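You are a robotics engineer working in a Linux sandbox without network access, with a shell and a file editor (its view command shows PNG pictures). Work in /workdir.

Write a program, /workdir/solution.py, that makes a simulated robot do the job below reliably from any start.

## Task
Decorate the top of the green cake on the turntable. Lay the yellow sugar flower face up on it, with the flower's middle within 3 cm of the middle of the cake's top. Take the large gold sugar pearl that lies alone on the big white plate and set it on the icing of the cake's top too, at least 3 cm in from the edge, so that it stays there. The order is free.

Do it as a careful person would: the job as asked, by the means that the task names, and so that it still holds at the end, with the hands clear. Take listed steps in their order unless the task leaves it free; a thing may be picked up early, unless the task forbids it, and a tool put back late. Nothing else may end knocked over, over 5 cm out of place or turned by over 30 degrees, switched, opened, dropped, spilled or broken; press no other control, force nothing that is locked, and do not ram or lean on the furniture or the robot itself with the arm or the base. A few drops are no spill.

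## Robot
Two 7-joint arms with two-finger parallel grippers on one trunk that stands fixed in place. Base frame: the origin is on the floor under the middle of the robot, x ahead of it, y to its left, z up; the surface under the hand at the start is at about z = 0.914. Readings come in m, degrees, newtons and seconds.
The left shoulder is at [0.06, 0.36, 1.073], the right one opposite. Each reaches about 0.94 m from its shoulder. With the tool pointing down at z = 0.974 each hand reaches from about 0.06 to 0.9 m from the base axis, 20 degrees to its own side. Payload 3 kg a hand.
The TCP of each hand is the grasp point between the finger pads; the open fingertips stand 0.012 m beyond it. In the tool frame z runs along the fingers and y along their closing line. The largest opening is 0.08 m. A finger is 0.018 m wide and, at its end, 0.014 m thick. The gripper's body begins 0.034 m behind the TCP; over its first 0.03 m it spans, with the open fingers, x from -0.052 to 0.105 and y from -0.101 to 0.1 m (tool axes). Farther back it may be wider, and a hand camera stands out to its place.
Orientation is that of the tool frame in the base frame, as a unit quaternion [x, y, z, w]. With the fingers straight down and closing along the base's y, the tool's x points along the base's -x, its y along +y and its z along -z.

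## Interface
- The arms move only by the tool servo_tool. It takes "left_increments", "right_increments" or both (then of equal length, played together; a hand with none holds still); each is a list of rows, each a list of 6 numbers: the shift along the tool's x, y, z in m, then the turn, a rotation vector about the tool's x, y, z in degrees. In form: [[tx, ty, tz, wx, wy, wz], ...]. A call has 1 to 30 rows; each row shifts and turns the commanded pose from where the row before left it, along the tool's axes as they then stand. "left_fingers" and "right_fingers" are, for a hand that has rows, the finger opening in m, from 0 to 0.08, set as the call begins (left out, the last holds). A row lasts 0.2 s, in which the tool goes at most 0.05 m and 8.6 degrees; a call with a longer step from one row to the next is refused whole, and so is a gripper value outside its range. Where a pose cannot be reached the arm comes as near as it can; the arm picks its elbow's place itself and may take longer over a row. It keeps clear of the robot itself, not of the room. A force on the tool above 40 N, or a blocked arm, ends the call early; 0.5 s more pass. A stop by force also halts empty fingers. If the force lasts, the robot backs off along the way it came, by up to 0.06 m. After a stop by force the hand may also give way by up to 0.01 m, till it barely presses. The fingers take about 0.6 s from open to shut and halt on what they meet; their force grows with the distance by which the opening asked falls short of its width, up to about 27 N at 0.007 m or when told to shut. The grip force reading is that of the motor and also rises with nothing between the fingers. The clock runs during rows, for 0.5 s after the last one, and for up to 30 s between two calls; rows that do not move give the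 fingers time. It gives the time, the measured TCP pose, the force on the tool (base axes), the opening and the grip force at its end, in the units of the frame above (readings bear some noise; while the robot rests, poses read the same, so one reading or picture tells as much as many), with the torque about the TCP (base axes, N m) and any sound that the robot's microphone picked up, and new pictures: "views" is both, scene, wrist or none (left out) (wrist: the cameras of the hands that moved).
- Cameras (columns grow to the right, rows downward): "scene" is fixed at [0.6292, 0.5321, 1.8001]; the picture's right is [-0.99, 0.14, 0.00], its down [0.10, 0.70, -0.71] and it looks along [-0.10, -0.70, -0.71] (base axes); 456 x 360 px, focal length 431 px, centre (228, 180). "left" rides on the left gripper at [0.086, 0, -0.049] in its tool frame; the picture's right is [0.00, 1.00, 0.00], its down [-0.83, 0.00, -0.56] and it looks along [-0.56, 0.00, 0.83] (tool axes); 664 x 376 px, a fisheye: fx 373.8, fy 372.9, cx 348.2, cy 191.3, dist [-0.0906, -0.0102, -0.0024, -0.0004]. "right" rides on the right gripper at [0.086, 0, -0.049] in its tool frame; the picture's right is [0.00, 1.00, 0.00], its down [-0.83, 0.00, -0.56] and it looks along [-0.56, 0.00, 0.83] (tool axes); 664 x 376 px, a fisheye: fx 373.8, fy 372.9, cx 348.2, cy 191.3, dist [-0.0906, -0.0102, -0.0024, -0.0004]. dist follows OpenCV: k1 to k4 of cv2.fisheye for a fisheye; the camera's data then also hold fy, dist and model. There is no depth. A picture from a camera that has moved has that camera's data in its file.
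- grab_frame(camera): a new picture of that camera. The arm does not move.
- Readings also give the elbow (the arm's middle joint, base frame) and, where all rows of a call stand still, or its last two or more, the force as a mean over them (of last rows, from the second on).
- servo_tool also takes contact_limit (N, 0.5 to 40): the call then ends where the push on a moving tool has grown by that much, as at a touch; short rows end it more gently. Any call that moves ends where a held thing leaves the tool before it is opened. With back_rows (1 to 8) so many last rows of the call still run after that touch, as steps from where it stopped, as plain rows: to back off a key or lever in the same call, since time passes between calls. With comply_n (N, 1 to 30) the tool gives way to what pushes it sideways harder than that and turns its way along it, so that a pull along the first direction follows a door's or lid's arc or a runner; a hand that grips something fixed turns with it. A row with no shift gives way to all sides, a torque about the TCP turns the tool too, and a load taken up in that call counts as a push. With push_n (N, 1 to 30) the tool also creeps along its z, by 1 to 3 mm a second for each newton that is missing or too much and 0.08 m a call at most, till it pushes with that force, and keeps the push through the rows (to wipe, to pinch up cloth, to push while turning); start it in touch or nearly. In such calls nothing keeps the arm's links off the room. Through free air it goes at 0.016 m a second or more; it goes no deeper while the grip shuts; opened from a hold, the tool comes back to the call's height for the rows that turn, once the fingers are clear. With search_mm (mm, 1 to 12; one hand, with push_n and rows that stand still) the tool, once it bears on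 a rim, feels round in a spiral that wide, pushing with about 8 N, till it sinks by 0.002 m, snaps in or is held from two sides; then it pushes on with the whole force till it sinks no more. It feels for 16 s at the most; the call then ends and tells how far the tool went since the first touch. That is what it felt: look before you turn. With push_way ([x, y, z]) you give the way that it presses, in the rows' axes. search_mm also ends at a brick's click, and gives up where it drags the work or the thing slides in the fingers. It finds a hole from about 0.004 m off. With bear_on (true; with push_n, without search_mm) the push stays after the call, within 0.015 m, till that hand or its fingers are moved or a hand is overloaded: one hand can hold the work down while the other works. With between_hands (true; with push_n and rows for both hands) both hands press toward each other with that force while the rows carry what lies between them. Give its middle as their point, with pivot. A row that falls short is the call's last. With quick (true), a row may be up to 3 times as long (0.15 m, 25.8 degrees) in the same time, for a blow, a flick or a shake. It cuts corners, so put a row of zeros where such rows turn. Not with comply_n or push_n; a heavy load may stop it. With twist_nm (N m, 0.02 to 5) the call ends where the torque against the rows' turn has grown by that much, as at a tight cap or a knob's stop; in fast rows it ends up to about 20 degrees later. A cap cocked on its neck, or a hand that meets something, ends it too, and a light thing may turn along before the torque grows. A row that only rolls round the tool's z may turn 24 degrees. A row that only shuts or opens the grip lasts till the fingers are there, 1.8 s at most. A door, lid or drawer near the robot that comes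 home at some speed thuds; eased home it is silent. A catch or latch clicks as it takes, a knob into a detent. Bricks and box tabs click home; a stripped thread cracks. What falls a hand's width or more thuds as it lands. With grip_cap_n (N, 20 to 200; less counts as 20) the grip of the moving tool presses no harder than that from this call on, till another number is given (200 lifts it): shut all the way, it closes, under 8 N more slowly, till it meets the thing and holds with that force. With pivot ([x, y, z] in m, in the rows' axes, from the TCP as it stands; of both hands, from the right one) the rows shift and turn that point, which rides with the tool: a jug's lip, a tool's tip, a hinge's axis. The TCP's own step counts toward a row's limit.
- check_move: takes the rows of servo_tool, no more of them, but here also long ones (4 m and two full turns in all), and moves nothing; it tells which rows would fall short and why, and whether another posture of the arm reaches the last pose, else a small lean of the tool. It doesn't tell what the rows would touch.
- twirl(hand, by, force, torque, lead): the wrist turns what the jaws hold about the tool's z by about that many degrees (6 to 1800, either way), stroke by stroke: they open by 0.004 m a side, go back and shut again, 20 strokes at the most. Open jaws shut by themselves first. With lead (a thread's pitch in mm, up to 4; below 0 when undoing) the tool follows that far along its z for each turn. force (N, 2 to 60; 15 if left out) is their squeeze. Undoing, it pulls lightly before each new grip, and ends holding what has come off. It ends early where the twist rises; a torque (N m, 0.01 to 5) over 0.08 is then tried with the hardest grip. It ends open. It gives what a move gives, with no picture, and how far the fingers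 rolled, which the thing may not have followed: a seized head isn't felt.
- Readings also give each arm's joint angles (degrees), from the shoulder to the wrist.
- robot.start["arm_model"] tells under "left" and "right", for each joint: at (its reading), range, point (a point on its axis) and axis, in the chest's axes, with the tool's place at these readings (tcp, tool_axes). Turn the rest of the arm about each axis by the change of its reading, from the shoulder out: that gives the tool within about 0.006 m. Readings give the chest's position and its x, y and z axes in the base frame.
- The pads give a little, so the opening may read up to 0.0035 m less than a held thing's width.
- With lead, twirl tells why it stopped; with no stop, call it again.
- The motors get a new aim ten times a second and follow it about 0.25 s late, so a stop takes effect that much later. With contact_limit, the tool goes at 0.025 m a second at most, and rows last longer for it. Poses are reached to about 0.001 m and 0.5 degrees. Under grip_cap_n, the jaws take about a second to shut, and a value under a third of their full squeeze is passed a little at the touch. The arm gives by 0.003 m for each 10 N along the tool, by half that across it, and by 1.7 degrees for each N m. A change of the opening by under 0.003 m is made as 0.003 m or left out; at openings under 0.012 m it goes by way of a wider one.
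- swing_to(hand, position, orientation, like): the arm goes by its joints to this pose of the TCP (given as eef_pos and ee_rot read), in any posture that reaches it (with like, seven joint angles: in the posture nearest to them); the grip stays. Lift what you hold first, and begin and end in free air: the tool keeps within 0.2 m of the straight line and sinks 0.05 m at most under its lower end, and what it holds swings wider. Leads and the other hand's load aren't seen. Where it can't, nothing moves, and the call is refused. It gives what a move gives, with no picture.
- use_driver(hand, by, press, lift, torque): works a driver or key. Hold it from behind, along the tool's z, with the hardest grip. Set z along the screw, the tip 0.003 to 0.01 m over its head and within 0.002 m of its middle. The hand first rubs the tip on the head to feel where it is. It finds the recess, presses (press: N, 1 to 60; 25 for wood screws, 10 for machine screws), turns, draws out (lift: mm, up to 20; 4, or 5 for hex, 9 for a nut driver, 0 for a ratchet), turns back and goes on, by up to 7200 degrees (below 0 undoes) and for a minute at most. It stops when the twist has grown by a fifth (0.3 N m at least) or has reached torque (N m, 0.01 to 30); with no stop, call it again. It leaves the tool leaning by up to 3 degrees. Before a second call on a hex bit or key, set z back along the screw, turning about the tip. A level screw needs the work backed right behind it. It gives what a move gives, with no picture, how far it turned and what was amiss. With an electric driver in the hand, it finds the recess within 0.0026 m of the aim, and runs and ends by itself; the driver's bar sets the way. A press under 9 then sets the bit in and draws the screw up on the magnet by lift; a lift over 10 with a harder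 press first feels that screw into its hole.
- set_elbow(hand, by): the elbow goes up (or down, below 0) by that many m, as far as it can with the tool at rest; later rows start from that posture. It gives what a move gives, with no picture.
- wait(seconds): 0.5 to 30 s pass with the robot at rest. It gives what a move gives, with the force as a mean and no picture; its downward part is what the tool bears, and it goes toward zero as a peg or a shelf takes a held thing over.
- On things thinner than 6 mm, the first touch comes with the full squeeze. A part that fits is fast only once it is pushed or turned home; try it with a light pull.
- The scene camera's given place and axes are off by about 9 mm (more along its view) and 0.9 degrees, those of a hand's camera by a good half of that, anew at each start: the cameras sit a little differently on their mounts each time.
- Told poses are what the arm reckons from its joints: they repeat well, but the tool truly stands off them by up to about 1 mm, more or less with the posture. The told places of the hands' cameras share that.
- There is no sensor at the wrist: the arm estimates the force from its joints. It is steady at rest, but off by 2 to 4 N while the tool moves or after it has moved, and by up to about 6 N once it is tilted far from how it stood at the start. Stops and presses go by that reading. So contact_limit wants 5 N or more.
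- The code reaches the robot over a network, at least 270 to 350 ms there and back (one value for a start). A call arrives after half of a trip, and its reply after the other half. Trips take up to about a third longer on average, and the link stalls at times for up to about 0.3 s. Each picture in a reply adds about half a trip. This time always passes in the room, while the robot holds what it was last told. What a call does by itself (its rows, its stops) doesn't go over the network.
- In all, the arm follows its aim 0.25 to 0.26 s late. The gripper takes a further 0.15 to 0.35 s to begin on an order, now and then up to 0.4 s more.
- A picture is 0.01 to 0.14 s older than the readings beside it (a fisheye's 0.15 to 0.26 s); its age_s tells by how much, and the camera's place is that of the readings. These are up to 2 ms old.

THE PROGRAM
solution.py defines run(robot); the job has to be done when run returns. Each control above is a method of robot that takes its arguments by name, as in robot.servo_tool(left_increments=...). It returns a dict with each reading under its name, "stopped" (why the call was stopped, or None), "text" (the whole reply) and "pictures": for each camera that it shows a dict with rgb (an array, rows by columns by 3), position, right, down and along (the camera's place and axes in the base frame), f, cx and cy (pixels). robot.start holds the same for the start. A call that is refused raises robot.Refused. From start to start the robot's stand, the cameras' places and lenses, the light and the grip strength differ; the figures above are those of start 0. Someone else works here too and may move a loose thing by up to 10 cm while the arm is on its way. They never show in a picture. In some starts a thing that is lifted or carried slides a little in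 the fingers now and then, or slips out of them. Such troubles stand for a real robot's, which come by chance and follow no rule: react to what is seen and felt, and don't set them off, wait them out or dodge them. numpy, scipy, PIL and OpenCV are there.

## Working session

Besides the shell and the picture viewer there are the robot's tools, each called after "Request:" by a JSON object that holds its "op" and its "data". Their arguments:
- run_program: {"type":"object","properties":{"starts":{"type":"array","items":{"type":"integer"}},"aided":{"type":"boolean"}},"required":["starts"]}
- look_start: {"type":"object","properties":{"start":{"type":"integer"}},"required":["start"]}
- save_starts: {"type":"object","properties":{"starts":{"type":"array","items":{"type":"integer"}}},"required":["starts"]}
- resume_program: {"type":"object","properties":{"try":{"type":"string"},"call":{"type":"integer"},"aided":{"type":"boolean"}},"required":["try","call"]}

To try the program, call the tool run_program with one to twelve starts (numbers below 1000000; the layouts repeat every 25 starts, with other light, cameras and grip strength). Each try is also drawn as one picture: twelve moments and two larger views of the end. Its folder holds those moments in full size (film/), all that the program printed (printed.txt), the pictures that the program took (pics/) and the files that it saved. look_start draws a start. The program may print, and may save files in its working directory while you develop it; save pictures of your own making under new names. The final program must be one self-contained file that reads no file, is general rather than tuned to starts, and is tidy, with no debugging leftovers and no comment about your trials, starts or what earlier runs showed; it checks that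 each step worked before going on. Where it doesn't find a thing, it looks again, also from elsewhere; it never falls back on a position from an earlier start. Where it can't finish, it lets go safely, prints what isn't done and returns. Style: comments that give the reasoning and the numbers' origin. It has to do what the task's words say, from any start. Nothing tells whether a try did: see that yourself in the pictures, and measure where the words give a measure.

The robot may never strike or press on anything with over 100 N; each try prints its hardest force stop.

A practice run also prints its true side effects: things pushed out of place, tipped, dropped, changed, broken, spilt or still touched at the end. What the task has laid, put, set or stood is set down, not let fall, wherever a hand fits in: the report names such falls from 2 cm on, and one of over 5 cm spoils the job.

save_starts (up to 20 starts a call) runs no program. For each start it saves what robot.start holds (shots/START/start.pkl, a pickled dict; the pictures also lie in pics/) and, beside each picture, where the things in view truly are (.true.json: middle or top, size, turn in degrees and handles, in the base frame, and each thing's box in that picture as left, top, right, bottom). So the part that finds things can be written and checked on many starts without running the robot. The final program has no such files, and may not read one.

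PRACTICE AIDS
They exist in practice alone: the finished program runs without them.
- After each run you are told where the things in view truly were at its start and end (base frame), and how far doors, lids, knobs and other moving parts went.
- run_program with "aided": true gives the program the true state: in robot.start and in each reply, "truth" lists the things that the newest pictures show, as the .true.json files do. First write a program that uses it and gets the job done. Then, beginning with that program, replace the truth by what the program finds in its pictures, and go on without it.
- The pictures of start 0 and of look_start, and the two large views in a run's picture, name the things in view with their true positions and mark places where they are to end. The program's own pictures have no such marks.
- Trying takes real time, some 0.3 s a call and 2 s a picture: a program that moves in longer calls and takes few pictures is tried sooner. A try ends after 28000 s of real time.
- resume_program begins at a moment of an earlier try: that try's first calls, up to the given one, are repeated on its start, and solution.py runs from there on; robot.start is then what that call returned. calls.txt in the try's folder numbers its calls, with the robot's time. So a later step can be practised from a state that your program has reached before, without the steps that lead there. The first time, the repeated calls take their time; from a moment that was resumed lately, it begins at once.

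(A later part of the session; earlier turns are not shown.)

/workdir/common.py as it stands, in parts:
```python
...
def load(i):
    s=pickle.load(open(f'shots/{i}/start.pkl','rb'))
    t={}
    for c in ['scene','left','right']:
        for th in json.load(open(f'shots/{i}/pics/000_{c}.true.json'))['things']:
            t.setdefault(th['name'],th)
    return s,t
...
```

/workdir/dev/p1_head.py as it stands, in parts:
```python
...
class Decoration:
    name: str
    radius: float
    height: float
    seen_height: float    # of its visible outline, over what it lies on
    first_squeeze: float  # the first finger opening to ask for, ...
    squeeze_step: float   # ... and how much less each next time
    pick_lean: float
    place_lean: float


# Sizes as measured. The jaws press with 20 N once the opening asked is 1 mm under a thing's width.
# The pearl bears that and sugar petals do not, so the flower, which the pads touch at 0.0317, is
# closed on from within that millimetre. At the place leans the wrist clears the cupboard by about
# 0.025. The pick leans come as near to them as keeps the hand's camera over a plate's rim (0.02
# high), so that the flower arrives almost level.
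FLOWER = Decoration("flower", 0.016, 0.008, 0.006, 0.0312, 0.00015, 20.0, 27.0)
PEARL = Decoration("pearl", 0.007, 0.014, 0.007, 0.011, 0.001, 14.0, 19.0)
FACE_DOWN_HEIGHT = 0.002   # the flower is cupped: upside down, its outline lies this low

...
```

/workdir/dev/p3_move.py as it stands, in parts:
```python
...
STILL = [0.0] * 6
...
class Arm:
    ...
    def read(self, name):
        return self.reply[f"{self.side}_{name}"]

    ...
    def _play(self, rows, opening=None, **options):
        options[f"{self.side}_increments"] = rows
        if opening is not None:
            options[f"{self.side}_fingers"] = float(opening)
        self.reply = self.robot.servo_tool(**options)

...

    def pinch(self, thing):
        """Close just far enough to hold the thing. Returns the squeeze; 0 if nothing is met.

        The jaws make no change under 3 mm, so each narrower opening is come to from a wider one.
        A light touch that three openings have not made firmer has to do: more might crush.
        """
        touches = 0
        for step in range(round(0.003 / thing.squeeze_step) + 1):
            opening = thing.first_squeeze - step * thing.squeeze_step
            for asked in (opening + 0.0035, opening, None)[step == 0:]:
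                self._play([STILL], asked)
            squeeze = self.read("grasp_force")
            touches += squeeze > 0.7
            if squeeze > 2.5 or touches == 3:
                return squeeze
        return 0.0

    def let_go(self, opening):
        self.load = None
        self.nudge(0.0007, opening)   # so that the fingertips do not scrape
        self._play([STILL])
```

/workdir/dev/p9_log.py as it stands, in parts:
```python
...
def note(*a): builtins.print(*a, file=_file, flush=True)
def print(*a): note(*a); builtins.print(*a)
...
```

```bash
cd /workdir && cat dev/p9_log.py dev/build.sh /tmp/exp.py dev/sumlog.py dev/face.py; ls runs; ls dev
```

```text
# ---- development logging only
import pickle, builtins
np.set_printoptions(precision=4, suppress=True)
_run = run
TRUE = {}
_file = open('log.txt', 'w')
def note(*a): builtins.print(*a, file=_file, flush=True)
def print(*a): note(*a); builtins.print(*a)
class _Spy:
    def __init__(s, robot):
        s._r = robot; s.start = robot.start; s.Refused = robot.Refused; s.log = []; s.last = robot.start; s.seen = {}; s.n = 0
        s._truth(robot.start)
    def _truth(s, r):
        for t in r.get('truth') or []:
            if t['name'] in ('yellow sugar flower', 'large gold pearl', 'cake top'):
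                v = (t.get('centre', t.get('top')), t['yaw'], t.get('tilt'))
                if s.seen.get(t['name']) != v: note('   TRUTH', t['name'], v)
                s.seen[t['name']] = v; TRUE[t['name']] = t
    def __getattr__(s, name):
        f = getattr(s._r, name)
        def call(**kw):
            r = f(**kw); s.n += 1
            if name == 'grab_frame':
                c = kw['camera']
                s.log.append((f'call {s.n}', c, r['pictures'][c], {k: v for k, v in s.last.items() if k not in ('pictures', 'arm_model')}, r.get('truth')))
                note('   pic', len(s.log) - 1, c); s._truth(r)
            elif name == 'check_move':
                if 'short' in r['text']: note('   CHECK', r['text'][:200])
            elif 'right_eef_pos' in r:
                s.last = r
                h = 'left' if 'left_increments' in kw or kw.get('hand') == 'left' else 'right'
                extra = [l[:70] for l in r['text'].split('\n') if not l.startswith(('left', 'right', 'chest', 'clock'))]
                note(f"   .{s.n} {h[0]} t={r['clock']} {r[h+'_eef_pos']} F={r[h+'_ft_force']} w={r[h+'_width']} g={r[h+'_grasp_force']}", kw.get(h+'_fingers', ''), extra or '', np.round(r[h+'_joint angles']).astype(int) if len(kw.get(h+'_increments', [])) > 4 else '')
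            return r
        return call
def run(robot):
    spy = _Spy(robot)
    try: _run(spy)
    finally: pickle.dump(spy.log, open('log.pkl', 'wb'))
#!/bin/sh
cd /workdir
cat dev/p1_head.py dev/p2_see.py dev/p3_move.py dev/p4_job.py > dev/prog.py
if [ "$1" = final ]; then cp dev/prog.py solution.py; else cat dev/prog.py dev/p9_log.py > solution.py; fi
python3 -c "import ast;ast.parse(open('solution.py').read())"

_n=[0]
def face_up(s):
    return TRUE['yellow sugar flower']['tilt']<90 and _n[0]>0
_to=Decorator.turn_over
def _turn(self):
    _to(self); _n[0]+=1
Decorator.turn_over=_turn
_pk=Decorator.pick
def _pick(self,thing,far):
    if thing is PEARL: raise SystemExit
    self.look_at(far.place,0.125,bearing(far.place),-15)
    return _pk(self,thing,far)
Decorator.pick=_pick
_r3=run
def run(robot):
    try: _r3(robot)
    except SystemExit: pass
import sys,glob,re
for r in sorted(glob.glob(f'runs/{sys.argv[1]}_*/log.txt')):
    L=open(r).read().split('\n'); out=[]
    for i,l in enumerate(L):
        if l.startswith('touch'):
            f=eval(l[l.index('['):]); import statistics as S
            out.append(f"T{l.split()[1]}/{f[-1]-S.median(f[-7:-1]):.1f}")
        m=re.search(r' w=([\d.]+) g=([\d.]+) (0\.0(?:[23]\d\d|1[01]|09)\d*) ',l+' ')
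        if m and float(m[3])<0.0313 and abs(float(m[3])-.026)>1e-4:
            n=re.search(r'w=([\d.]+) g=([\d.]+)',L[i+1]); 
            if n: out.append(f"{float(m[3])*1000:.2f}>{m[2]},{n[2]}")
        if l.startswith('Setback'): out.append('<'+l[9:60]+'>')
        if l.startswith('in_place'): out.append('@'+l.split(']')[1].split()[0])
        if 'stopped in' in l and not l.startswith('Setback'): out.append('!'+l[l.index('hand):')+6:][:25])
    print(r[9:-8],*out)
import sys,pickle,glob,numpy as np,cv2
sys.path.insert(0,'dev'); import importlib; P=importlib.import_module('prog')
tiles=[]
for r in sorted(sum((glob.glob(f'runs/{a}_*/log.pkl') for a in sys.argv[1:]),[])):
    L=pickle.load(open(r,'rb')); n=r.split('start')[1].split('/')[0]
    white=P.white_of(pickle.load(open(f'shots/{n}/start.pkl','rb'))['pictures']['right']) if int(n)<25 else P.white_of(L[2][2])
    out=[]
    for tag,c,p,d,t in L:
        if c!='right' or not t: continue
        fl=[x for x in t if x['name']=='yellow sugar flower']
        if not fl: continue
        fl=fl[0]; cen=np.array(fl['centre'])+[0,0,0.002]
        v=P.View(p,white); dist=np.linalg.norm(cen-v.origin); ray=P.unit(cen-v.origin)
        if not(0.12<dist<0.3) or ray[2]>-0.4 or not v.inside(v.pixels(cen),50): continue
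        s=P.measure(v,P.FLOWER,cen)
        if s is None or np.linalg.norm(s.place-cen)>0.015: continue
        _,g=P.polar_grid(s.place,P.heading(0),P.heading(90),np.linspace(0.0005,0.003,6),24)
        li=np.log(v.sample(v.light,g)+12); wa=v.sample(v.warmth,g)
        out.append(f"{'D' if fl['tilt']>90 else 'u'}{dist:.2f}/{-ray[2]:.2f}:{np.std(li):.3f},{np.ptp(li):.2f}")
        x,y=v.pixels(s.place).astype(int); h=int(0.022/dist*374)
        im=p['rgb'][max(y-h,0):y+h,x-h:x+h][::-1,::-1,::-1]; im=np.clip(im*(210/np.percentile(im,90)),0,255).astype(np.uint8)
        im=cv2.resize(im,(110,110),interpolation=cv2.INTER_CUBIC); cv2.putText(im,f'{np.std(li):.3f}',(2,12),0,0.4,(0,0,255)); tiles.append(im)
    print(n,*out)
while len(tiles)%14: tiles.append(tiles[0]*0)
cv2.imwrite('/tmp/a.png',np.vstack([np.hstack(tiles[i:i+14]) for i in range(0,len(tiles),14)]))
003_start0
004_start0
005_start2
006_start2
007_start1
007_start3
007_start5
007_start7
008_start10
008_start11
008_start12
008_start13
008_start14
008_start15
008_start16
008_start17
008_start4
008_start6
008_start8
008_start9
009_start17
010_start17
011_start1
011_start10
011_start11
011_start13
011_start17
011_start4
011_start6
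011_start9
012_start1
012_start10
012_start11
012_start13
012_start17
012_start4
013_start1
013_start11
013_start13
013_start17
013_start4
014_start0
014_start1
014_start12
014_start17
014_start18
014_start19
014_start2
014_start6
015_start18
016_start20
016_start3
017_start1
017_start3
018_start3
base.py
bowl.py
build.sh
crop.py
face.py
falsepos.py
inhand.py
mont.py
p1_head.py
p2_see.py
p3_move.py
p4_job.py
p9_log.py
prog.py
see.py
showpinch.py
spots.py
sumlog.py
```

```bash
cd /workdir && for n in 008 013 014 016 017 018; do python3 dev/sumlog.py $n; done; sed -n 1,200p runs/018_start3/log.txt | tail -60 | cut -c1-200
```

```text
start1
start11
start13
start17
start4
start0 <the flower is no longer where it was.> T1.0/2.1 31.20>1.3,1.5 31.05>4.2,4.5 T0.0/2.3 @0.0105 T2.4/2.0 11.00>7.4,8.0 T1.3/2.1 @0.052 @0.0107 @0.052 @0.0102 @0.052
start1 T1.3/2.1 31.20>1.1,1.2 31.05>4.4,3.9 T1.0/4.2 @0.0109 T1.0/2.0 11.00>10.7,11.1 T4.0/4.2 @0.0481 @0.0105 @0.0484 @0.0111 @0.0488
start12 T1.6/2.2 31.20>0.7,0.8 31.05>4.0,4.2 T-0.4/3.0 @0.0121 T1.2/3.4 11.00>7.1,7.5 T1.5/1.9 @0.0496 @0.0121 @0.0498 @0.0117 @0.0494
start17 T0.7/2.1 31.20>0.8,1.3 31.05>4.2,4.8 T-0.1/2.9 @0.0099 T0.3/2.7 11.00>9.1,9.3 T1.7/2.5 @0.0494 @0.01 @0.0495 @0.0101 @0.0495
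start18 <there is no room for a look.> T0.9/2.3 31.20>1.5,1.7 31.05>4.1,4.0 T-2.1/2.1 @0.0126 T0.3/2.5 11.00>7.7,7.9 T1.7/2.8 @0.0512 @0.0129 @0.0506 @0.0124 @0.0502
start19 T1.5/1.9 31.20>1.0,1.5 31.05>4.5,3.9 T-0.9/2.2 @0.0126 T1.4/3.1 11.00>9.4,8.9 T1.2/1.9 @0.0507 @0.0128 @0.0513 @0.013 @0.0513
start2 T1.4/2.4 31.20>0.8,1.5 31.05>4.5,4.8 T1.8/2.6 @0.0116 T1.6/1.9 11.00>9.6,9.3 T3.4/2.1 @0.0504 @0.012 @0.0503 @0.0117 @0.05
start6 T1.1/2.7 31.20>1.0,1.2 31.05>3.7,3.8 T-1.1/2.3 @0.0127 T0.2/1.9 11.00>10.8,10.7 T1.0/2.0 @0.0511 @0.0123 @0.0514 @0.0122 @0.0515
start20 T-2.9/1.9 31.20>1.2,0.8 31.05>3.8,4.2 <the hand cannot get at the place.> T-0.1/2.3 T-2.4/2.1 31.20>1.2,0.7 31.05>17.4,0.1 30.90>0.0,0.1 30.75>0.1,0.1 30.60>0.5,0.5 30.45>1.1,1.0 30.30>0.2,0.9 30.15>0.0,0.3 <the hand cannot get at the place.> T-0.5/2.4 T-2.8/2.5 31.20>0.0,0.1 31.05>0.0,0.0 30.90>0.0,0.0 30.75>0.1,0.0 30.60>0.5,1.2 30.45>0.1,0.3 30.30>0.1,0.3 30.15>0.0,0.8 29.85>3.5,3.8 <the hand cannot get at the place.> T-0.1/2.8 T-2.5/2.0 31.20>0.0,0.1 31.05>0.1,0.1 30.90>0.8,0.8 30.75>0.8,0.6 30.60>1.4,1.1 30.45>0.2,0.7 30.30>0.1,0.4 30.15>1.0,1.7 <the hand cannot get at the place.> T-0.2/2.1 T-3.5/2.9 31.20>0.0,0.0 31.05>0.0,0.0 30.90>0.1,0.1 30.75>0.0,0.0 30.60>0.9,0.9 30.45>0.2,0.6 30.30>0.3,0.0 30.15>3.7,4.1 <the hand cannot get at the place.> T-0.0/2.7 T-3.3/5.4 31.20>0.1,0.0 31.05>0.0,0.1 30.90>0.1,0.0 30.75>0.2,0.0 30.60>0.0,0.1 30.45>0.6,0.5 30.30>0.6,0.9 30.15>0.3,0.2 29.85>3.8,4.0 <the hand cannot get at the place.> T-0.1/2.2
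start3 <the flower is no longer where it was.> T-3.1/2.4 31.20>0.7,0.5 31.05>14.7,0.1 30.90>0.0,0.0 30.75>0.1,0.0 30.60>0.0,0.1 30.45>0.1,0.1 30.30>0.8,1.1 30.15>0.5,0.2 <the hand cannot get at the place.> T-0.1/2.3 ! the force on the tool pa T-2.6/2.8 31.20>0.1,0.0 31.05>0.0,0.1 30.90>0.1,0.2 30.75>0.0,0.1 30.60>1.0,0.6 30.45>1.1,0.7 30.30>3.4,3.1 <the hand cannot get at the place.> T-0.0/2.3 T-2.6/2.2 31.20>0.0,0.1 31.05>0.0,0.0 30.90>1.0,0.1 30.75>0.5,1.0 30.60>0.1,0.0 30.45>0.2,0.1 30.30>0.1,0.1 30.15>0.7,1.3 29.85>14.6,0.1 29.70>0.1,0.1 29.55>0.0,0.1 29.40>0.8,0.4 29.25>0.5,0.5 29.10>3.4,3.4 <the hand cannot get at the place.> T-0.4/2.7 T-3.0/2.5 31.20>0.2,0.3 31.05>0.1,0.0 30.90>0.1,0.1 30.75>0.1,0.1 30.60>0.1,0.0 30.45>0.0,0.0 30.30>0.1,0.1 30.15>0.0,0.1 29.85>0.1,0.0 29.70>1.2,0.7 29.55>0.3,0.4 29.40>0.3,0.7 29.25>0.1,0.0 29.10>1.4,0.9 28.95>15.7,0.1 28.80>0.0,0.1 28.65>1.2,0.8 28.50>0.7,0.6 28.35>1.6,2.0 <the hand cannot get at the place.> T-0.5/3.7 T-2.5/3.0 31.20>0.2,0.0 31.05>0.1,0.0 30.90>0.0,0.1 30.75>0.0,0.1 30.60>0.1,0.0 30.45>0.1,0.0 30.30>0.1,0.1 30.15>0.1,0.2 29.85>0.5,0.6 29.70>0.4,0.6 29.55>3.7,3.5 <the hand cannot get at the place.> T-0.0/2.3
start3 ! the force on the tool pa
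start [ 0.4779 -0.0594  0.9288] [-2.5, -0.6, -0.7] [0.14, -0.21, 0.13] [18.0, 3.2, 16.2, 143.9, -33.1, 17.5, 56.3] None []
down [ 0.4775 -0.0592  0.9284] [-3.6, 1.5, 2.2] [-0.05, -0.25, -0.12] [18.1, 3.3, 16.2, 143.9, -33.2, 17.5, 56.4] stopped in row 2 (right hand): the force on the tool passed its limit at 40 N (the rea
up [ 0.4774 -0.0591  0.9315] [-0.6, 1.9, 0.7] [-0.07, -0.14, -0.19] [18.0, 2.8, 16.3, 144.0, -32.4, 17.7, 55.7] None ['stops so far: 1, the hardest at 40 N']
down [ 0.4774 -0.0588  0.9295] [-0.1, 0.9, 0.9] [0.07, -0.09, -0.05] [18.1, 3.1, 16.2, 144.0, -33.0, 17.5, 56.2] None ['stops so far: 1, the hardest at 40 N']
down [ 0.4775 -0.059   0.9287] [-0.2, 1.1, 1.0] [0.05, 0.01, -0.05] [18.1, 3.3, 16.2, 144.0, -33.3, 17.4, 56.5] None ['stops so far: 1, the hardest at 40 N']
down [ 0.4774 -0.059   0.9286] [-0.2, 0.6, 3.4] [0.01, -0.01, -0.06] [18.1, 3.3, 16.1, 143.9, -33.4, 17.5, 56.6] None ['stops so far: 1, the hardest at 40 N']
up [ 0.4776 -0.0589  0.9306] [-0.7, 1.3, 1.2] [0.03, -0.05, -0.11] [18.0, 3.0, 16.3, 144.0, -32.7, 17.6, 56.0] None ['stops so far: 1, the hardest at 40 N']
down [ 0.478  -0.0589  0.9288] [-0.8, 2.2, 0.9] [-0.11, -0.11, -0.12] [18.0, 3.4, 16.1, 143.8, -33.2, 17.5, 56.4] None ['stops so far: 1, the hardest at 40 N']
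down [ 0.4779 -0.0589  0.9286] [-0.7, 1.3, 3.4] [-0.11, -0.04, -0.06] [18.1, 3.4, 16.1, 143.8, -33.4, 17.5, 56.5] None ['stops so far: 1, the hardest at 40 N']
down [ 0.4779 -0.0589  0.9286] [-0.6, 1.3, 3.4] [-0.11, -0.04, -0.08] [18.1, 3.4, 16.1, 143.8, -33.4, 17.5, 56.5] None ['stops so far: 1, the hardest at 40 N']
up [ 0.4779 -0.0588  0.9299] [-0.1, 0.6, 0.9] [0.09, 0.03, -0.13] [18.0, 3.1, 16.2, 143.9, -32.9, 17.6, 56.1] None ['stops so far: 1, the hardest at 40 N']
down [ 0.4778 -0.0588  0.9286] [-0.6, 0.3, 2.9] [0.16, 0.01, 0.08] [18.1, 3.3, 16.1, 143.9, -33.3, 17.5, 56.5] None ['stops so far: 1, the hardest at 40 N']
down [ 0.4778 -0.0588  0.9286] [-0.5, 1.0, 2.8] [0.08, -0.01, 0.04] [18.1, 3.3, 16.2, 143.9, -33.3, 17.5, 56.5] None ['stops so far: 1, the hardest at 40 N']
down [ 0.4779 -0.0588  0.9286] [-3.0, -0.1, 6.5] [0.08, 0.05, 0.02] [18.1, 3.4, 16.2, 143.8, -33.2, 17.6, 56.4] None ['stops so far: 1, the hardest at 40 N']
up [ 0.4787 -0.0588  0.9294] [0.8, 0.5, 0.2] [0.11, 0.02, 0.09] [18.0, 3.3, 16.2, 143.8, -33.0, 17.6, 56.1] None ['stops so far: 1, the hardest at 40 N']
```

```bash
cd /workdir && grep -h "40 N (" -r runs/018_start3/*.txt | head -3 | cut -c1-600; ls runs/018_start3; cat runs/018_start3/calls.txt | tail -22 | cut -c1-260; python3 - <<'E'
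import json,glob
S=set()
for f in sorted(glob.glob('shots/*/pics/*right*.true.json')+glob.glob('shots/*/*right*.true.json')):
    d=json.load(open(f))
    d=d if isinstance(d,list) else d.get('things',d)
    for t in d:
        if 'flower' in t['name'] or 'large gold' in t['name']: S.add((t['name'],str(t.get('size')),t.get('centre')[2]))
print(S)
E
```

```text
down [ 0.4775 -0.0592  0.9284] [-3.6, 1.5, 2.2] [-0.05, -0.25, -0.12] [18.1, 3.3, 16.2, 143.9, -33.2, 17.5, 56.4] stopped in row 2 (right hand): the force on the tool passed its limit at 40 N (the readings are from after the stop); the commanded pose is now the measured one ['stops so far: 1, the hardest at 40 N']
calls.txt
film
film.png
log.txt
printed.txt
solution.py
145 176.2 s servo_tool
146 177.5 s servo_tool
147 178.7 s servo_tool
148 180.0 s servo_tool
149 181.3 s servo_tool
150 182.6 s servo_tool
151 183.8 s servo_tool
152 185.1 s servo_tool
153 186.4 s servo_tool
154 187.7 s servo_tool
155 188.9 s servo_tool
156 190.2 s servo_tool
157 191.6 s servo_tool
158 192.8 s servo_tool
159 194.1 s servo_tool
160 195.4 s servo_tool
161 196.7 s servo_tool
162 198.0 s servo_tool
163 199.2 s servo_tool
164 200.6 s servo_tool
165 201.8 s servo_tool
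166 203.1 s servo_tool
{('yellow sugar flower', '[0.032, 0.03, 0.008]', 0.918), ('large gold pearl', '[0.014, 0.014, 0.014]', 0.927)}
```

```bash
cd /workdir && cp -r dev dev_v4 && python3 - <<'E'
import re
p='dev/p1_head.py'; s=open(p).read()
s=s.replace('''    first_squeeze: float  # the first finger opening to ask for, ...
    squeeze_step: float   # ... and how much less each next time
''','''    grip: float           # the finger opening to ask for
''')
a=s.index('# Sizes as measured. The jaws press'); b=s.index('FACE_DOWN_HEIGHT')
s=s[:a]+'''# Sizes as measured. The jaws press with 20 N once the opening asked is 1 mm under a thing's width.
# The pearl bears that and sugar petals do not, so the flower, 0.0317 across, is held from within
# that millimetre: with about 1 N, still 20 times its weight. At the place leans the wrist clears
# the cupboard by about 0.025. The pick leans come as near to them as keeps the hand's camera over
# a plate's rim (0.02 high), so that the flower arrives almost level.
FLOWER = Decoration("flower", 0.016, 0.008, 0.006, 0.0312, 20.0, 27.0)
PEARL = Decoration("pearl", 0.007, 0.014, 0.007, 0.011, 14.0, 19.0)
'''+s[b:]
open(p,'w').write(s)
p='dev/p3_move.py'; s=open(p).read()
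a=s.index('    def pinch(self'); b=s.index('    def let_go')
s=s[:a]+'''    def pinch(self, thing):
        """Close just far enough to hold the thing. Returns the squeeze; 0 if nothing is met.

        Empty fingers read about 0.1 N, and readings scatter by 0.3 N, hence the mean of four.
        The jaws make no change under 3 mm, so each narrower opening is come to from a wider one.
        """
        for step in range(4):
            opening = thing.grip - 0.001 * step
            if step:
                self._play([STILL], opening + 0.004)
            self._play([STILL], opening)
            squeezes = []
            for _ in range(4):
                self._play([STILL])
                squeezes.append(self.read("grasp_force"))
            note("pinch", thing.name, opening, squeezes)
            if np.mean(squeezes) > 0.35:
                return np.mean(squeezes)
        return 0.0

'''+s[b:]
open(p,'w').write(s)
p='dev/sumlog.py'; s=open(p).read()
s=s.replace("        if l.startswith('Setback')","        if l.startswith('pinch'): out.append('P'+l[l.index('['):].replace(' ',''))\n        if l.startswith('Setback')")
s=s.replace("if n: out.append(f\"{float(m[3])*1000:.2f}>{m[2]},{n[2]}\")","if n: out.append(f\"{float(m[3])*1000:.2f}>{m[2]}\")")
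open(p,'w').write(s)
E
sh dev/build.sh; grep -n "first_squeeze\|squeeze_step" solution.py
```

```text
(no output)
```

Request:
{"op": "run_program", "data": {"starts": [1,6,12,17,25,26,27,28,29,30,31,32], "aided": true}}

```text
start 1: the program ran to its end; ended at 221 s after 175 calls; force stops 0; side effects: none; picture: runs/019_start1/film.png
truly, at the start (base frame, m): yellow sugar flower middle [0.49, -0.1, 0.918], turned -90.0 degrees; cake top top [0.785, -0.147, 1.197], turned -90.0 degrees; large gold pearl middle [0.46, 0.11, 0.927], turned -90.0 degrees
truly, at the end (base frame, m): yellow sugar flower middle [0.773, -0.146, 1.201], turned -90.0 degrees; cake top top [0.785, -0.147, 1.197], turned -91.0 degrees; large gold pearl middle [0.738, -0.165, 1.204], turned -141.0 degrees
truly, parts that move: wide black brush bristles turns from 0 (shut) to 55 (open) degrees: 0.4 at the start, 0.4 to 0.4 on the way, 0.4 at the end; wooden paint brush bristles turns from 0 (shut) to 55 (open) degrees: 0.3 at the start, 0.3 to 0.3 on the way, 0.3 at the end; turntable platter turns from 0 (shut) to 360 (open) degrees: 0 at the start, -0.8 to 0 on the way, -0.8 at the end; fine red brush bristles turns from 0 (shut) to 55 (open) degrees: 0.3 at the start, 0.3 to 0.3 on the way, 0.3 at the end; top tool cabinet drawer slides from 0 (shut) to 475 (open) mm: 0 at the start, 0 to 0 on the way, 0 at the end; third wall cupboard cupboard door turns from 0 (shut) to 94 (open) degrees: 0 at the start, 0 to 0 on the way, 0 at the end
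Setback: the flower is no longer where it was.
Setback: a move was cut short (stopped in row 10 (right hand): the held thing left the tool; the commanded pose is now the measured one).
Done: the flower and the pearl lie on the cake.

start 6: the program ran to its end; ended at 203 s after 156 calls; force stops 0; side effects: none; picture: runs/019_start6/film.png
truly, at the start (base frame, m): yellow sugar flower middle [0.54, -0.1, 0.918], turned -90.0 degrees; cake top top [0.835, -0.147, 1.197], turned -90.0 degrees; large gold pearl middle [0.51, 0.11, 0.927], turned -90.0 degrees
truly, at the end (base frame, m): yellow sugar flower middle [0.851, -0.201, 1.201], turned -127.0 degrees; cake top top [0.835, -0.147, 1.197], turned -90.0 degrees; large gold pearl middle [0.791, -0.165, 1.204], turned -127.0 degrees
truly, parts that move: wide black brush bristles turns from 0 (shut) to 55 (open) degrees: 0.4 at the start, 0.4 to 0.4 on the way, 0.4 at the end; turntable platter turns from 0 (shut) to 360 (open) degrees: 0 at the start, 0 to 0.3 on the way, 0.1 at the end; top tool cabinet drawer slides from 0 (shut) to 475 (open) mm: 0 at the start, 0 to 0 on the way, 0 at the end; fine red brush bristles turns from 0 (shut) to 55 (open) degrees: 0.3 at the start, 0.3 to 0.3 on the way, 0.3 at the end; wooden paint brush bristles turns from 0 (shut) to 55 (open) degrees: 0.3 at the start, 0.3 to 0.3 on the way, 0.3 at the end; third wall cupboard cupboard door turns from 0 (shut) to 94 (open) degrees: 0 at the start, 0 to 0 on the way, 0 at the end
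Setback: the flower is no longer where it was.
Setback: the flower is no longer where it was.
Not done: the flower is not in its place on the cake.

start 12: the program ran to its end; ended at 175 s after 131 calls; force stops 0; side effects: none; picture: runs/019_start12/film.png
truly, at the start (base frame, m): yellow sugar flower middle [0.49, -0.1, 0.918], turned -90.0 degrees; cake top top [0.785, -0.147, 1.197], turned -90.0 degrees
truly, at the end (base frame, m): yellow sugar flower middle [0.773, -0.147, 1.201], turned -127.0 degrees; cake top top [0.785, -0.147, 1.197], turned -90.0 degrees
truly, parts that move: wide black brush bristles turns from 0 (shut) to 55 (open) degrees: 0.4 at the start, 0.4 to 0.4 on the way, 0.4 at the end; turntable platter turns from 0 (shut) to 360 (open) degrees: 0 at the start, 0 to 0.2 on the way, -0 at the end; wooden paint brush bristles turns from 0 (shut) to 55 (open) degrees: 0.3 at the start, 0.3 to 0.3 on the way, 0.3 at the end; fine red brush bristles turns from 0 (shut) to 55 (open) degrees: 0.3 at the start, 0.3 to 0.3 on the way, 0.3 at the end; top tool cabinet drawer slides from 0 (shut) to 475 (open) mm: 0 at the start, 0 to 0 on the way, 0 at the end; third wall cupboard cupboard door turns from 0 (shut) to 94 (open) degrees: 0 at the start, 0 to 0 on the way, 0 at the end
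Done: the flower and the pearl lie on the cake.

start 17: the program ran to its end; ended at 406 s after 310 calls; force stops 0; side effects: cake board was pushed out of place; picture: runs/019_start17/film.png
truly, at the start (base frame, m): yellow sugar flower middle [0.54, -0.05, 0.918], turned -90.0 degrees; cake top top [0.835, -0.097, 1.197], turned -90.0 degrees; large gold pearl middle [0.51, 0.16, 0.927], turned -90.0 degrees
truly, at the end (base frame, m): yellow sugar flower middle [0.743, -0.098, 1.201], turned -81.0 degrees; cake top top [0.757, -0.097, 1.197], turned -93.0 degrees
truly, parts that move: wide black brush bristles turns from 0 (shut) to 55 (open) degrees: 0.4 at the start, 0.4 to 0.4 on the way, 0.4 at the end; wooden paint brush bristles turns from 0 (shut) to 55 (open) degrees: 0.3 at the start, 0.3 to 0.3 on the way, 0.3 at the end; turntable platter turns from 0 (shut) to 360 (open) degrees: 0 at the start, -6.3 to 3.2 on the way, 2.8 at the end; fine red brush bristles turns from 0 (shut) to 55 (open) degrees: 0.3 at the start, 0.3 to 0.3 on the way, 0.3 at the end; top tool cabinet drawer slides from 0 (shut) to 475 (open) mm: 0 at the start, 0 to 0 on the way, 0 at the end; third wall cupboard cupboard door turns from 0 (shut) to 94 (open) degrees: 0 at the start, 0 to 0 on the way, 0 at the end
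Setback: no surface was felt where it was due.
Setback: no surface was felt where it was due.
Done: the flower and the pearl lie on the cake.

start 25: the program ran to its end; ended at 179 s after 132 calls; force stops 0; side effects: none; picture: runs/019_start25/film.png
truly, at the start (base frame, m): yellow sugar flower middle [0.54, -0.1, 0.918], turned -90.0 degrees; cake top top [0.835, -0.147, 1.197], turned -90.0 degrees; large gold pearl middle [0.51, 0.11, 0.927], turned -90.0 degrees
truly, at the end (base frame, m): yellow sugar flower middle [0.824, -0.146, 1.201], turned -126.0 degrees; cake top top [0.835, -0.146, 1.197], turned -89.0 degrees; large gold pearl middle [0.789, -0.164, 1.204], turned -126.0 degrees
truly, parts that move: wide black brush bristles turns from 0 (shut) to 55 (open) degrees: 0.4 at the start, 0.4 to 0.4 on the way, 0.4 at the end; turntable platter turns from 0 (shut) to 360 (open) degrees: 0 at the start, 0 to 1.1 on the way, 1.1 at the end; wooden paint brush bristles turns from 0 (shut) to 55 (open) degrees: 0.3 at the start, 0.3 to 0.3 on the way, 0.3 at the end; top tool cabinet drawer slides from 0 (shut) to 475 (open) mm: 0 at the start, 0 to 0 on the way, 0 at the end; fine red brush bristles turns from 0 (shut) to 55 (open) degrees: 0.3 at the start, 0.3 to 0.3 on the way, 0.3 at the end; third wall cupboard cupboard door turns from 0 (shut) to 94 (open) degrees: 0 at the start, 0 to 0 on the way, 0 at the end
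Done: the flower and the pearl lie on the cake.

start 26: the program ran to its end; ended at 226 s after 164 calls; force stops 0; side effects: none; picture: runs/019_start26/film.png
truly, at the start (base frame, m): yellow sugar flower middle [0.49, -0.1, 0.918], turned -90.0 degrees; cake top top [0.785, -0.146, 1.197], turned -90.0 degrees; large gold pearl middle [0.46, 0.11, 0.927], turned -90.0 degrees
truly, at the end (base frame, m): yellow sugar flower middle [0.773, -0.146, 1.201], turned -90.0 degrees; cake top top [0.786, -0.147, 1.197], turned -94.0 degrees; large gold pearl middle [0.738, -0.164, 1.204], turned -130.0 degrees
truly, parts that move: wide black brush bristles turns from 0 (shut) to 55 (open) degrees: 0.4 at the start, 0.4 to 0.4 on the way, 0.4 at the end; wooden paint brush bristles turns from 0 (shut) to 55 (open) degrees: 0.3 at the start, 0.3 to 0.3 on the way, 0.3 at the end; turntable platter turns from 0 (shut) to 360 (open) degrees: 0 at the start, -3.9 to 0.1 on the way, -3.9 at the end; fine red brush bristles turns from 0 (shut) to 55 (open) degrees: 0.3 at the start, 0.3 to 0.3 on the way, 0.3 at the end; third wall cupboard cupboard door turns from 0 (shut) to 94 (open) degrees: 0 at the start, 0 to 0 on the way, 0 at the end
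Setback: the flower is not between the fingers.
Done: the flower and the pearl lie on the cake.

start 27: the program ran to its end; ended at 292 s after 227 calls; force stops 0; side effects: cake board was pushed out of place; picture: runs/019_start27/film.png
truly, at the start (base frame, m): yellow sugar flower middle [0.54, -0.05, 0.918], turned -90.0 degrees; cake top top [0.835, -0.097, 1.197], turned -90.0 degrees; large gold pearl middle [0.51, 0.16, 0.927], turned -90.0 degrees; green cake middle [0.835, -0.097, 1.122], turned -90.0 degrees
truly, at the end (base frame, m): yellow sugar flower middle [0.75, -0.097, 1.201], turned -126.0 degrees; cake top top [0.766, -0.096, 1.197], turned -95.0 degrees; large gold pearl middle [0.714, -0.111, 1.204], turned -132.0 degrees
truly, parts that move: wide black brush bristles turns from 0 (shut) to 55 (open) degrees: 0.4 at the start, 0.4 to 0.4 on the way, 0.4 at the end; turntable platter turns from 0 (shut) to 360 (open) degrees: 0 at the start, -0.9 to 1.5 on the way, -0.8 at the end; top tool cabinet drawer slides from 0 (shut) to 475 (open) mm: 0 at the start, 0 to 0 on the way, 0 at the end; fine red brush bristles turns from 0 (shut) to 55 (open) degrees: 0.3 at the start, 0.3 to 0.3 on the way, 0.3 at the end; wooden paint brush bristles turns from 0 (shut) to 55 (open) degrees: 0.3 at the start, 0.3 to 0.3 on the way, 0.3 at the end; third wall cupboard cupboard door turns from 0 (shut) to 94 (open) degrees: 0 at the start, 0 to 0 on the way, 0 at the end
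Setback: no surface was felt where it was due.
Done: the flower and the pearl lie on the cake.

start 28: the program ran to its end; ended at 180 s after 142 calls; force stops 0; side effects: none; picture: runs/019_start28/film.png
truly, at the start (base frame, m): yellow sugar flower middle [0.54, -0.1, 0.918], turned -90.0 degrees; cake top top [0.835, -0.147, 1.197], turned -90.0 degrees; large gold pearl middle [0.51, 0.11, 0.927], turned -90.0 degrees
truly, at the end (base frame, m): yellow sugar flower middle [0.823, -0.146, 1.201], turned -90.0 degrees; cake top top [0.835, -0.147, 1.197], turned -91.0 degrees; large gold pearl middle [0.788, -0.164, 1.204], turned -127.0 degrees
truly, parts that move: wide black brush bristles turns from 0 (shut) to 55 (open) degrees: 0.4 at the start, 0.4 to 0.4 on the way, 0.4 at the end; turntable platter turns from 0 (shut) to 360 (open) degrees: 0 at the start, -0.7 to 0 on the way, -0.7 at the end; wooden paint brush bristles turns from 0 (shut) to 55 (open) degrees: 0.3 at the start, 0.3 to 0.3 on the way, 0.3 at the end; top tool cabinet drawer slides from 0 (shut) to 475 (open) mm: 0 at the start, 0 to 0 on the way, 0 at the end; fine red brush bristles turns from 0 (shut) to 55 (open) degrees: 0.3 at the start, 0.3 to 0.3 on the way, 0.3 at the end; third wall cupboard cupboard door turns from 0 (shut) to 94 (open) degrees: 0 at the start, 0 to 0 on the way, 0 at the end
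Setback: the flower is no longer where it was.
Done: the flower and the pearl lie on the cake.

start 29: the program ran to its end; ended at 171 s after 130 calls; force stops 0; side effects: none; picture: runs/019_start29/film.png
truly, at the start (base frame, m): yellow sugar flower middle [0.49, -0.1, 0.918], turned -90.0 degrees; cake top top [0.785, -0.147, 1.197], turned -90.0 degrees; large gold pearl middle [0.46, 0.11, 0.927], turned -90.0 degrees; side plate middle [0.46, 0.11, 0.924], turned -90.0 degrees
truly, at the end (base frame, m): yellow sugar flower middle [0.773, -0.146, 1.201], turned -126.0 degrees; cake top top [0.785, -0.146, 1.197], turned -89.0 degrees; large gold pearl middle [0.735, -0.164, 1.204], turned -129.0 degrees
truly, parts that move: wide black brush bristles turns from 0 (shut) to 55 (open) degrees: 0.4 at the start, 0.4 to 0.4 on the way, 0.4 at the end; turntable platter turns from 0 (shut) to 360 (open) degrees: 0 at the start, 0 to 0.9 on the way, 0.9 at the end; fine red brush bristles turns from 0 (shut) to 55 (open) degrees: 0.3 at the start, 0.3 to 0.3 on the way, 0.3 at the end; top tool cabinet drawer slides from 0 (shut) to 475 (open) mm: 0 at the start, 0 to 0 on the way, 0 at the end; wooden paint brush bristles turns from 0 (shut) to 55 (open) degrees: 0.3 at the start, 0.3 to 0.3 on the way, 0.3 at the end; third wall cupboard cupboard door turns from 0 (shut) to 94 (open) degrees: 0 at the start, 0 to 0 on the way, 0 at the end
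Done: the flower and the pearl lie on the cake.

start 30: the program ran to its end; ended at 171 s after 127 calls; force stops 0; side effects: none; picture: runs/019_start30/film.png
truly, at the start (base frame, m): yellow sugar flower middle [0.49, -0.15, 0.918], turned -90.0 degrees; cake top top [0.785, -0.196, 1.197], turned -90.0 degrees; large gold pearl middle [0.46, 0.06, 0.927], turned -90.0 degrees
truly, at the end (base frame, m): yellow sugar flower middle [0.772, -0.196, 1.201], turned -95.0 degrees; cake top top [0.785, -0.196, 1.197], turned -91.0 degrees; large gold pearl middle [0.738, -0.215, 1.204], turned -126.0 degrees
truly, parts that move: wide black brush bristles turns from 0 (shut) to 55 (open) degrees: 0.4 at the start, 0.4 to 0.4 on the way, 0.4 at the end; wooden paint brush bristles turns from 0 (shut) to 55 (open) degrees: 0.3 at the start, 0.3 to 0.3 on the way, 0.3 at the end; turntable platter turns from 0 (shut) to 360 (open) degrees: 0 at the start, -1.4 to 0.1 on the way, -1 at the end; fine red brush bristles turns from 0 (shut) to 55 (open) degrees: 0.3 at the start, 0.3 to 0.3 on the way, 0.3 at the end; top tool cabinet drawer slides from 0 (shut) to 475 (open) mm: 0 at the start, 0 to 0 on the way, 0 at the end; third wall cupboard cupboard door turns from 0 (shut) to 94 (open) degrees: 0 at the start, 0 to 0 on the way, 0 at the end
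Done: the flower and the pearl lie on the cake.

start 31: the program ran to its end; ended at 183 s after 142 calls; force stops 0; side effects: none; picture: runs/019_start31/film.png
truly, at the start (base frame, m): yellow sugar flower middle [0.54, -0.1, 0.918], turned -90.0 degrees; cake top top [0.835, -0.146, 1.197], turned -90.0 degrees
truly, at the end (base frame, m): yellow sugar flower middle [0.823, -0.146, 1.201], turned -125.0 degrees; cake top top [0.835, -0.146, 1.197], turned -90.0 degrees; large gold pearl middle [0.787, -0.163, 1.204], turned -127.0 degrees
truly, parts that move: wide black brush bristles turns from 0 (shut) to 55 (open) degrees: 0.4 at the start, 0.4 to 0.4 on the way, 0.4 at the end; wooden paint brush bristles turns from 0 (shut) to 55 (open) degrees: 0.3 at the start, 0.3 to 0.3 on the way, 0.3 at the end; turntable platter turns from 0 (shut) to 360 (open) degrees: 0 at the start, -1.3 to 0 on the way, -0.4 at the end; fine red brush bristles turns from 0 (shut) to 55 (open) degrees: 0.3 at the start, 0.3 to 0.3 on the way, 0.3 at the end; top tool cabinet drawer slides from 0 (shut) to 475 (open) mm: 0 at the start, 0 to 0 on the way, 0 at the end; third wall cupboard cupboard door turns from 0 (shut) to 94 (open) degrees: 0 at the start, 0 to 0 on the way, 0 at the end
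Done: the flower and the pearl lie on the cake.

start 32: the program ran to its end; ended at 173 s after 131 calls; force stops 0; side effects: none; picture: runs/019_start32/film.png
truly, at the start (base frame, m): yellow sugar flower middle [0.49, -0.1, 0.918], turned -90.0 degrees; cake top top [0.785, -0.147, 1.197], turned -90.0 degrees; large gold pearl middle [0.46, 0.11, 0.927], turned -90.0 degrees; green cake middle [0.785, -0.147, 1.122], turned -90.0 degrees
truly, at the end (base frame, m): yellow sugar flower middle [0.773, -0.144, 1.201], turned -126.0 degrees; cake top top [0.785, -0.147, 1.197], turned -91.0 degrees; large gold pearl middle [0.738, -0.162, 1.204], turned -129.0 degrees
truly, parts that move: wide black brush bristles turns from 0 (shut) to 55 (open) degrees: 0.4 at the start, 0.4 to 0.4 on the way, 0.4 at the end; turntable platter turns from 0 (shut) to 360 (open) degrees: 0 at the start, -1.2 to 0.2 on the way, -1.2 at the end; fine red brush bristles turns from 0 (shut) to 55 (open) degrees: 0.3 at the start, 0.3 to 0.3 on the way, 0.3 at the end; top tool cabinet drawer slides from 0 (shut) to 475 (open) mm: 0 at the start, 0 to 0 on the way, 0 at the end; wooden paint brush bristles turns from 0 (shut) to 55 (open) degrees: 0.3 at the start, 0.3 to 0.3 on the way, 0.3 at the end; third wall cupboard cupboard door turns from 0 (shut) to 94 (open) degrees: 0 at the start, 0 to 0 on the way, 0 at the end
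Done: the flower and the pearl lie on the cake.
```

```bash
cd /workdir && python3 dev/sumlog.py 019; grep -n "TRUTH\|^touch\|Setback\|^cake\|^recheck" runs/019_start27/log.txt | cut -c1-220
```

```text
start1 <the flower is no longer where it was.> T1.4/3.5 31.20>1.4 P[1.2,1.0,0.5,1.5] T1.8/2.8 @0.0109 T1.2/2.9 11.00>10.1 P[9.9,9.7,10.9,9.9] ! the held thing left the  <a move was cut short (stopped in row 10 (right hand> T1.4/2.7 11.00>10.9 P[11.1,11.0,10.7,10.7] T3.2/2.9 @0.0494 @0.0109 @0.0495 @0.0116 @0.05
start12 T0.9/2.8 31.20>0.8 P[1.0,1.2,1.4,1.5] T0.8/2.8 @0.011 T0.3/4.2 11.00>6.1 P[6.4,6.7,6.5,6.1] T2.4/4.0 @0.049 @0.0113 @0.0484 @0.0115 @0.0486
start17 T0.1/1.9 31.20>1.9 P[1.1,1.3,1.2,1.3] <no surface was felt where it was due.> T0.2/2.6 T-0.5/1.8 31.20>0.0 P[0.1,0.0,0.1,0.1] 30.20>4.3 P[4.2,4.4,4.3,3.6] <no surface was felt where it was due.> T0.2/2.1 T-1.0/2.1 31.20>0.0 P[0.0,0.1,0.1,0.0] 30.20>0.7 P[0.6,1.1,1.2,1.0] T-0.8/3.3 @0.0107 T0.2/2.5 11.00>11.8 P[12.3,12.6,12.8,12.7] T1.8/2.7 @0.0509 @0.0101 @0.0508 @0.0106 @0.0513
start25 T0.7/2.6 31.20>1.7 P[1.3,1.5,0.9,1.0] T0.3/2.5 @0.0109 T0.6/2.2 11.00>5.5 P[5.2,5.2,5.4,5.1] T2.1/1.9 @0.0497 @0.0111 @0.0498 @0.011 @0.0497
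start26 T1.5/2.7 31.20>1.2 P[1.9,0.9,0.9,0.3] <the flower is not between the fingers.> T1.4/2.0 31.20>0.8 P[0.6,0.4,1.2,1.0] T-4.4/2.1 @0.0122 T1.6/3.7 11.00>8.2 P[8.8,8.2,8.7,8.6] T3.5/2.7 @0.0509 @0.0123 @0.0509 @0.0124 @0.0509
start27 T0.8/2.6 31.20>1.6 P[1.0,1.2,1.1,1.5] <no surface was felt where it was due.> T-0.0/3.0 T1.1/2.0 31.20>4.3 P[4.9,4.3,4.7,4.4] T-0.1/1.9 @0.0121 T0.4/3.9 11.00>9.3 P[9.3,9.3,8.6,9.3] T-7.2/2.3 @0.0488 @0.0123 @0.049 @0.0119 @0.0482
start28 <the flower is no longer where it was.> T0.9/2.6 31.20>1.1 P[1.0,1.2,1.0,1.4] T1.1/2.1 @0.0123 T0.6/2.2 11.00>9.7 P[10.5,10.6,9.9,10.8] T2.0/3.4 @0.0499 @0.0123 @0.0504 @0.0121 @0.0502
start29 T2.4/2.1 31.20>1.5 P[1.8,1.3,1.6,1.7] T-2.0/2.5 ! the held thing left the  @0.0125 T3.5/2.2 11.00>6.9 P[6.4,6.6,6.0,6.3] T-0.4/2.6 @0.0547 @0.013 @0.0548 @0.0134 @0.055
start30 T3.1/1.9 31.20>0.9 P[0.7,0.7,0.9,1.3] T-0.8/2.3 @0.0125 T0.9/2.6 11.00>8.5 P[7.9,8.2,8.4,8.3] T1.1/3.3 @0.05 @0.0131 @0.0504 @0.0128 @0.0504
start31 T0.2/2.8 31.20>1.7 P[0.9,1.1,1.6,1.3] T-2.7/2.9 @0.0133 T-0.6/1.9 11.00>7.9 P[7.5,7.1,7.4,7.6] T-1.1/2.0 @0.0518 @0.0127 @0.0514 @0.0132 @0.052
start32 T0.8/2.4 31.20>1.0 P[1.0,2.1,0.9,1.4] T0.1/2.2 @0.0122 T0.1/2.6 11.00>8.0 P[8.3,7.7,8.3,8.3] T2.5/1.8 @0.0496 @0.0123 @0.05 @0.012 @0.0498
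start6 T0.9/1.9 31.20>1.6 P[1.1,0.7,1.2,1.3] T0.5/2.2 @0.0095 T0.5/2.5 11.00>10.7 P[11.1,11.0,10.7,11.1] T3.5/2.2 @0.0485 @0.0577 @0.0488 @0.0574 <the flower is no longer where it was.> @0.0574 <the flower is no longer where it was.> @0.058 @0.0483
1:   TRUTH yellow sugar flower ([0.54, -0.05, 0.918], -90.0, 0)
2:   TRUTH cake top ([0.835, -0.097, 1.197], -90.0, None)
3:   TRUTH large gold pearl ([0.51, 0.16, 0.927], -90.0, 0)
23:cake Cake(top=array([ 0.8361, -0.095 ,  1.1952]), radius=np.float64(0.10171638085624857))
40:touch 0.8 [0.2, 0.6, 0.4, 0.4, 0.3, 1.6, 3.0]
53:   TRUTH yellow sugar flower ([0.637, -0.095, 1.226], -127.0, 8)
54:recheck Cake(top=array([ 0.8331, -0.0944,  1.1952]), radius=np.float64(0.10171638085624857))
85:Setback: no surface was felt where it was due.
87:   TRUTH yellow sugar flower ([0.822, -0.095, 1.191], -127.0, 3)
88:   TRUTH cake top ([0.835, -0.096, 1.192], -89.0, None)
105:touch -0.0 [-0.7, -0.7, -0.3, 0.3, 0.5, 0.7, 1.3, 1.1, 1.1, 1.1, 1.4, 2.4, 4.2]
112:   TRUTH yellow sugar flower ([0.541, -0.049, 0.918], -90.0, 0)
113:   TRUTH cake top ([0.766, -0.099, 1.197], -92.0, None)
129:touch 1.1 [0.7, 0.7, 0.9, 1.6, 1.8, 1.7, 2.9, 3.6]
142:   TRUTH yellow sugar flower ([0.637, -0.094, 1.224], -125.0, 7)
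143:recheck Cake(top=array([ 0.7631, -0.0974,  1.1952]), radius=np.float64(0.10171638085624857))
146:   TRUTH yellow sugar flower ([0.563, -0.098, 1.225], -125.0, 7)
147:recheck Cake(top=array([ 0.7607, -0.0982,  1.1952]), radius=np.float64(0.10171638085624857))
163:touch -0.1 [1.1, 0.6, 0.8, 1.0, 1.0, -0.1, 0.1, 0.3, 0.8, 0.8, 1.0, 1.2, 2.7]
170:   TRUTH yellow sugar flower ([0.75, -0.097, 1.201], -126.0, 0)
190:touch 0.4 [1.3, 1.3, 1.3, 1.3, 1.1, 1.2, 1.3, 2.9, 5.2]
203:   TRUTH large gold pearl ([0.561, -0.098, 1.228], -130.0, 6)
204:recheck Cake(top=array([ 0.7617, -0.0973,  1.1952]), radius=np.float64(0.10171638085624857))
229:touch -7.2 [2.0, 1.1, 1.6, 1.7, 1.3, 1.2, 1.4, 1.4, 1.8, 2.9, 1.2, 1.3, 1.6, 0.9, 2.1, 1.7, 1.8, 2.5, 2.4, 2.0, 2.5, 4.5]
236:   TRUTH cake top ([0.766, -0.096, 1.197], -95.0, None)
237:   TRUTH large gold pearl ([0.714, -0.111, 1.204], -132.0, 6)
```

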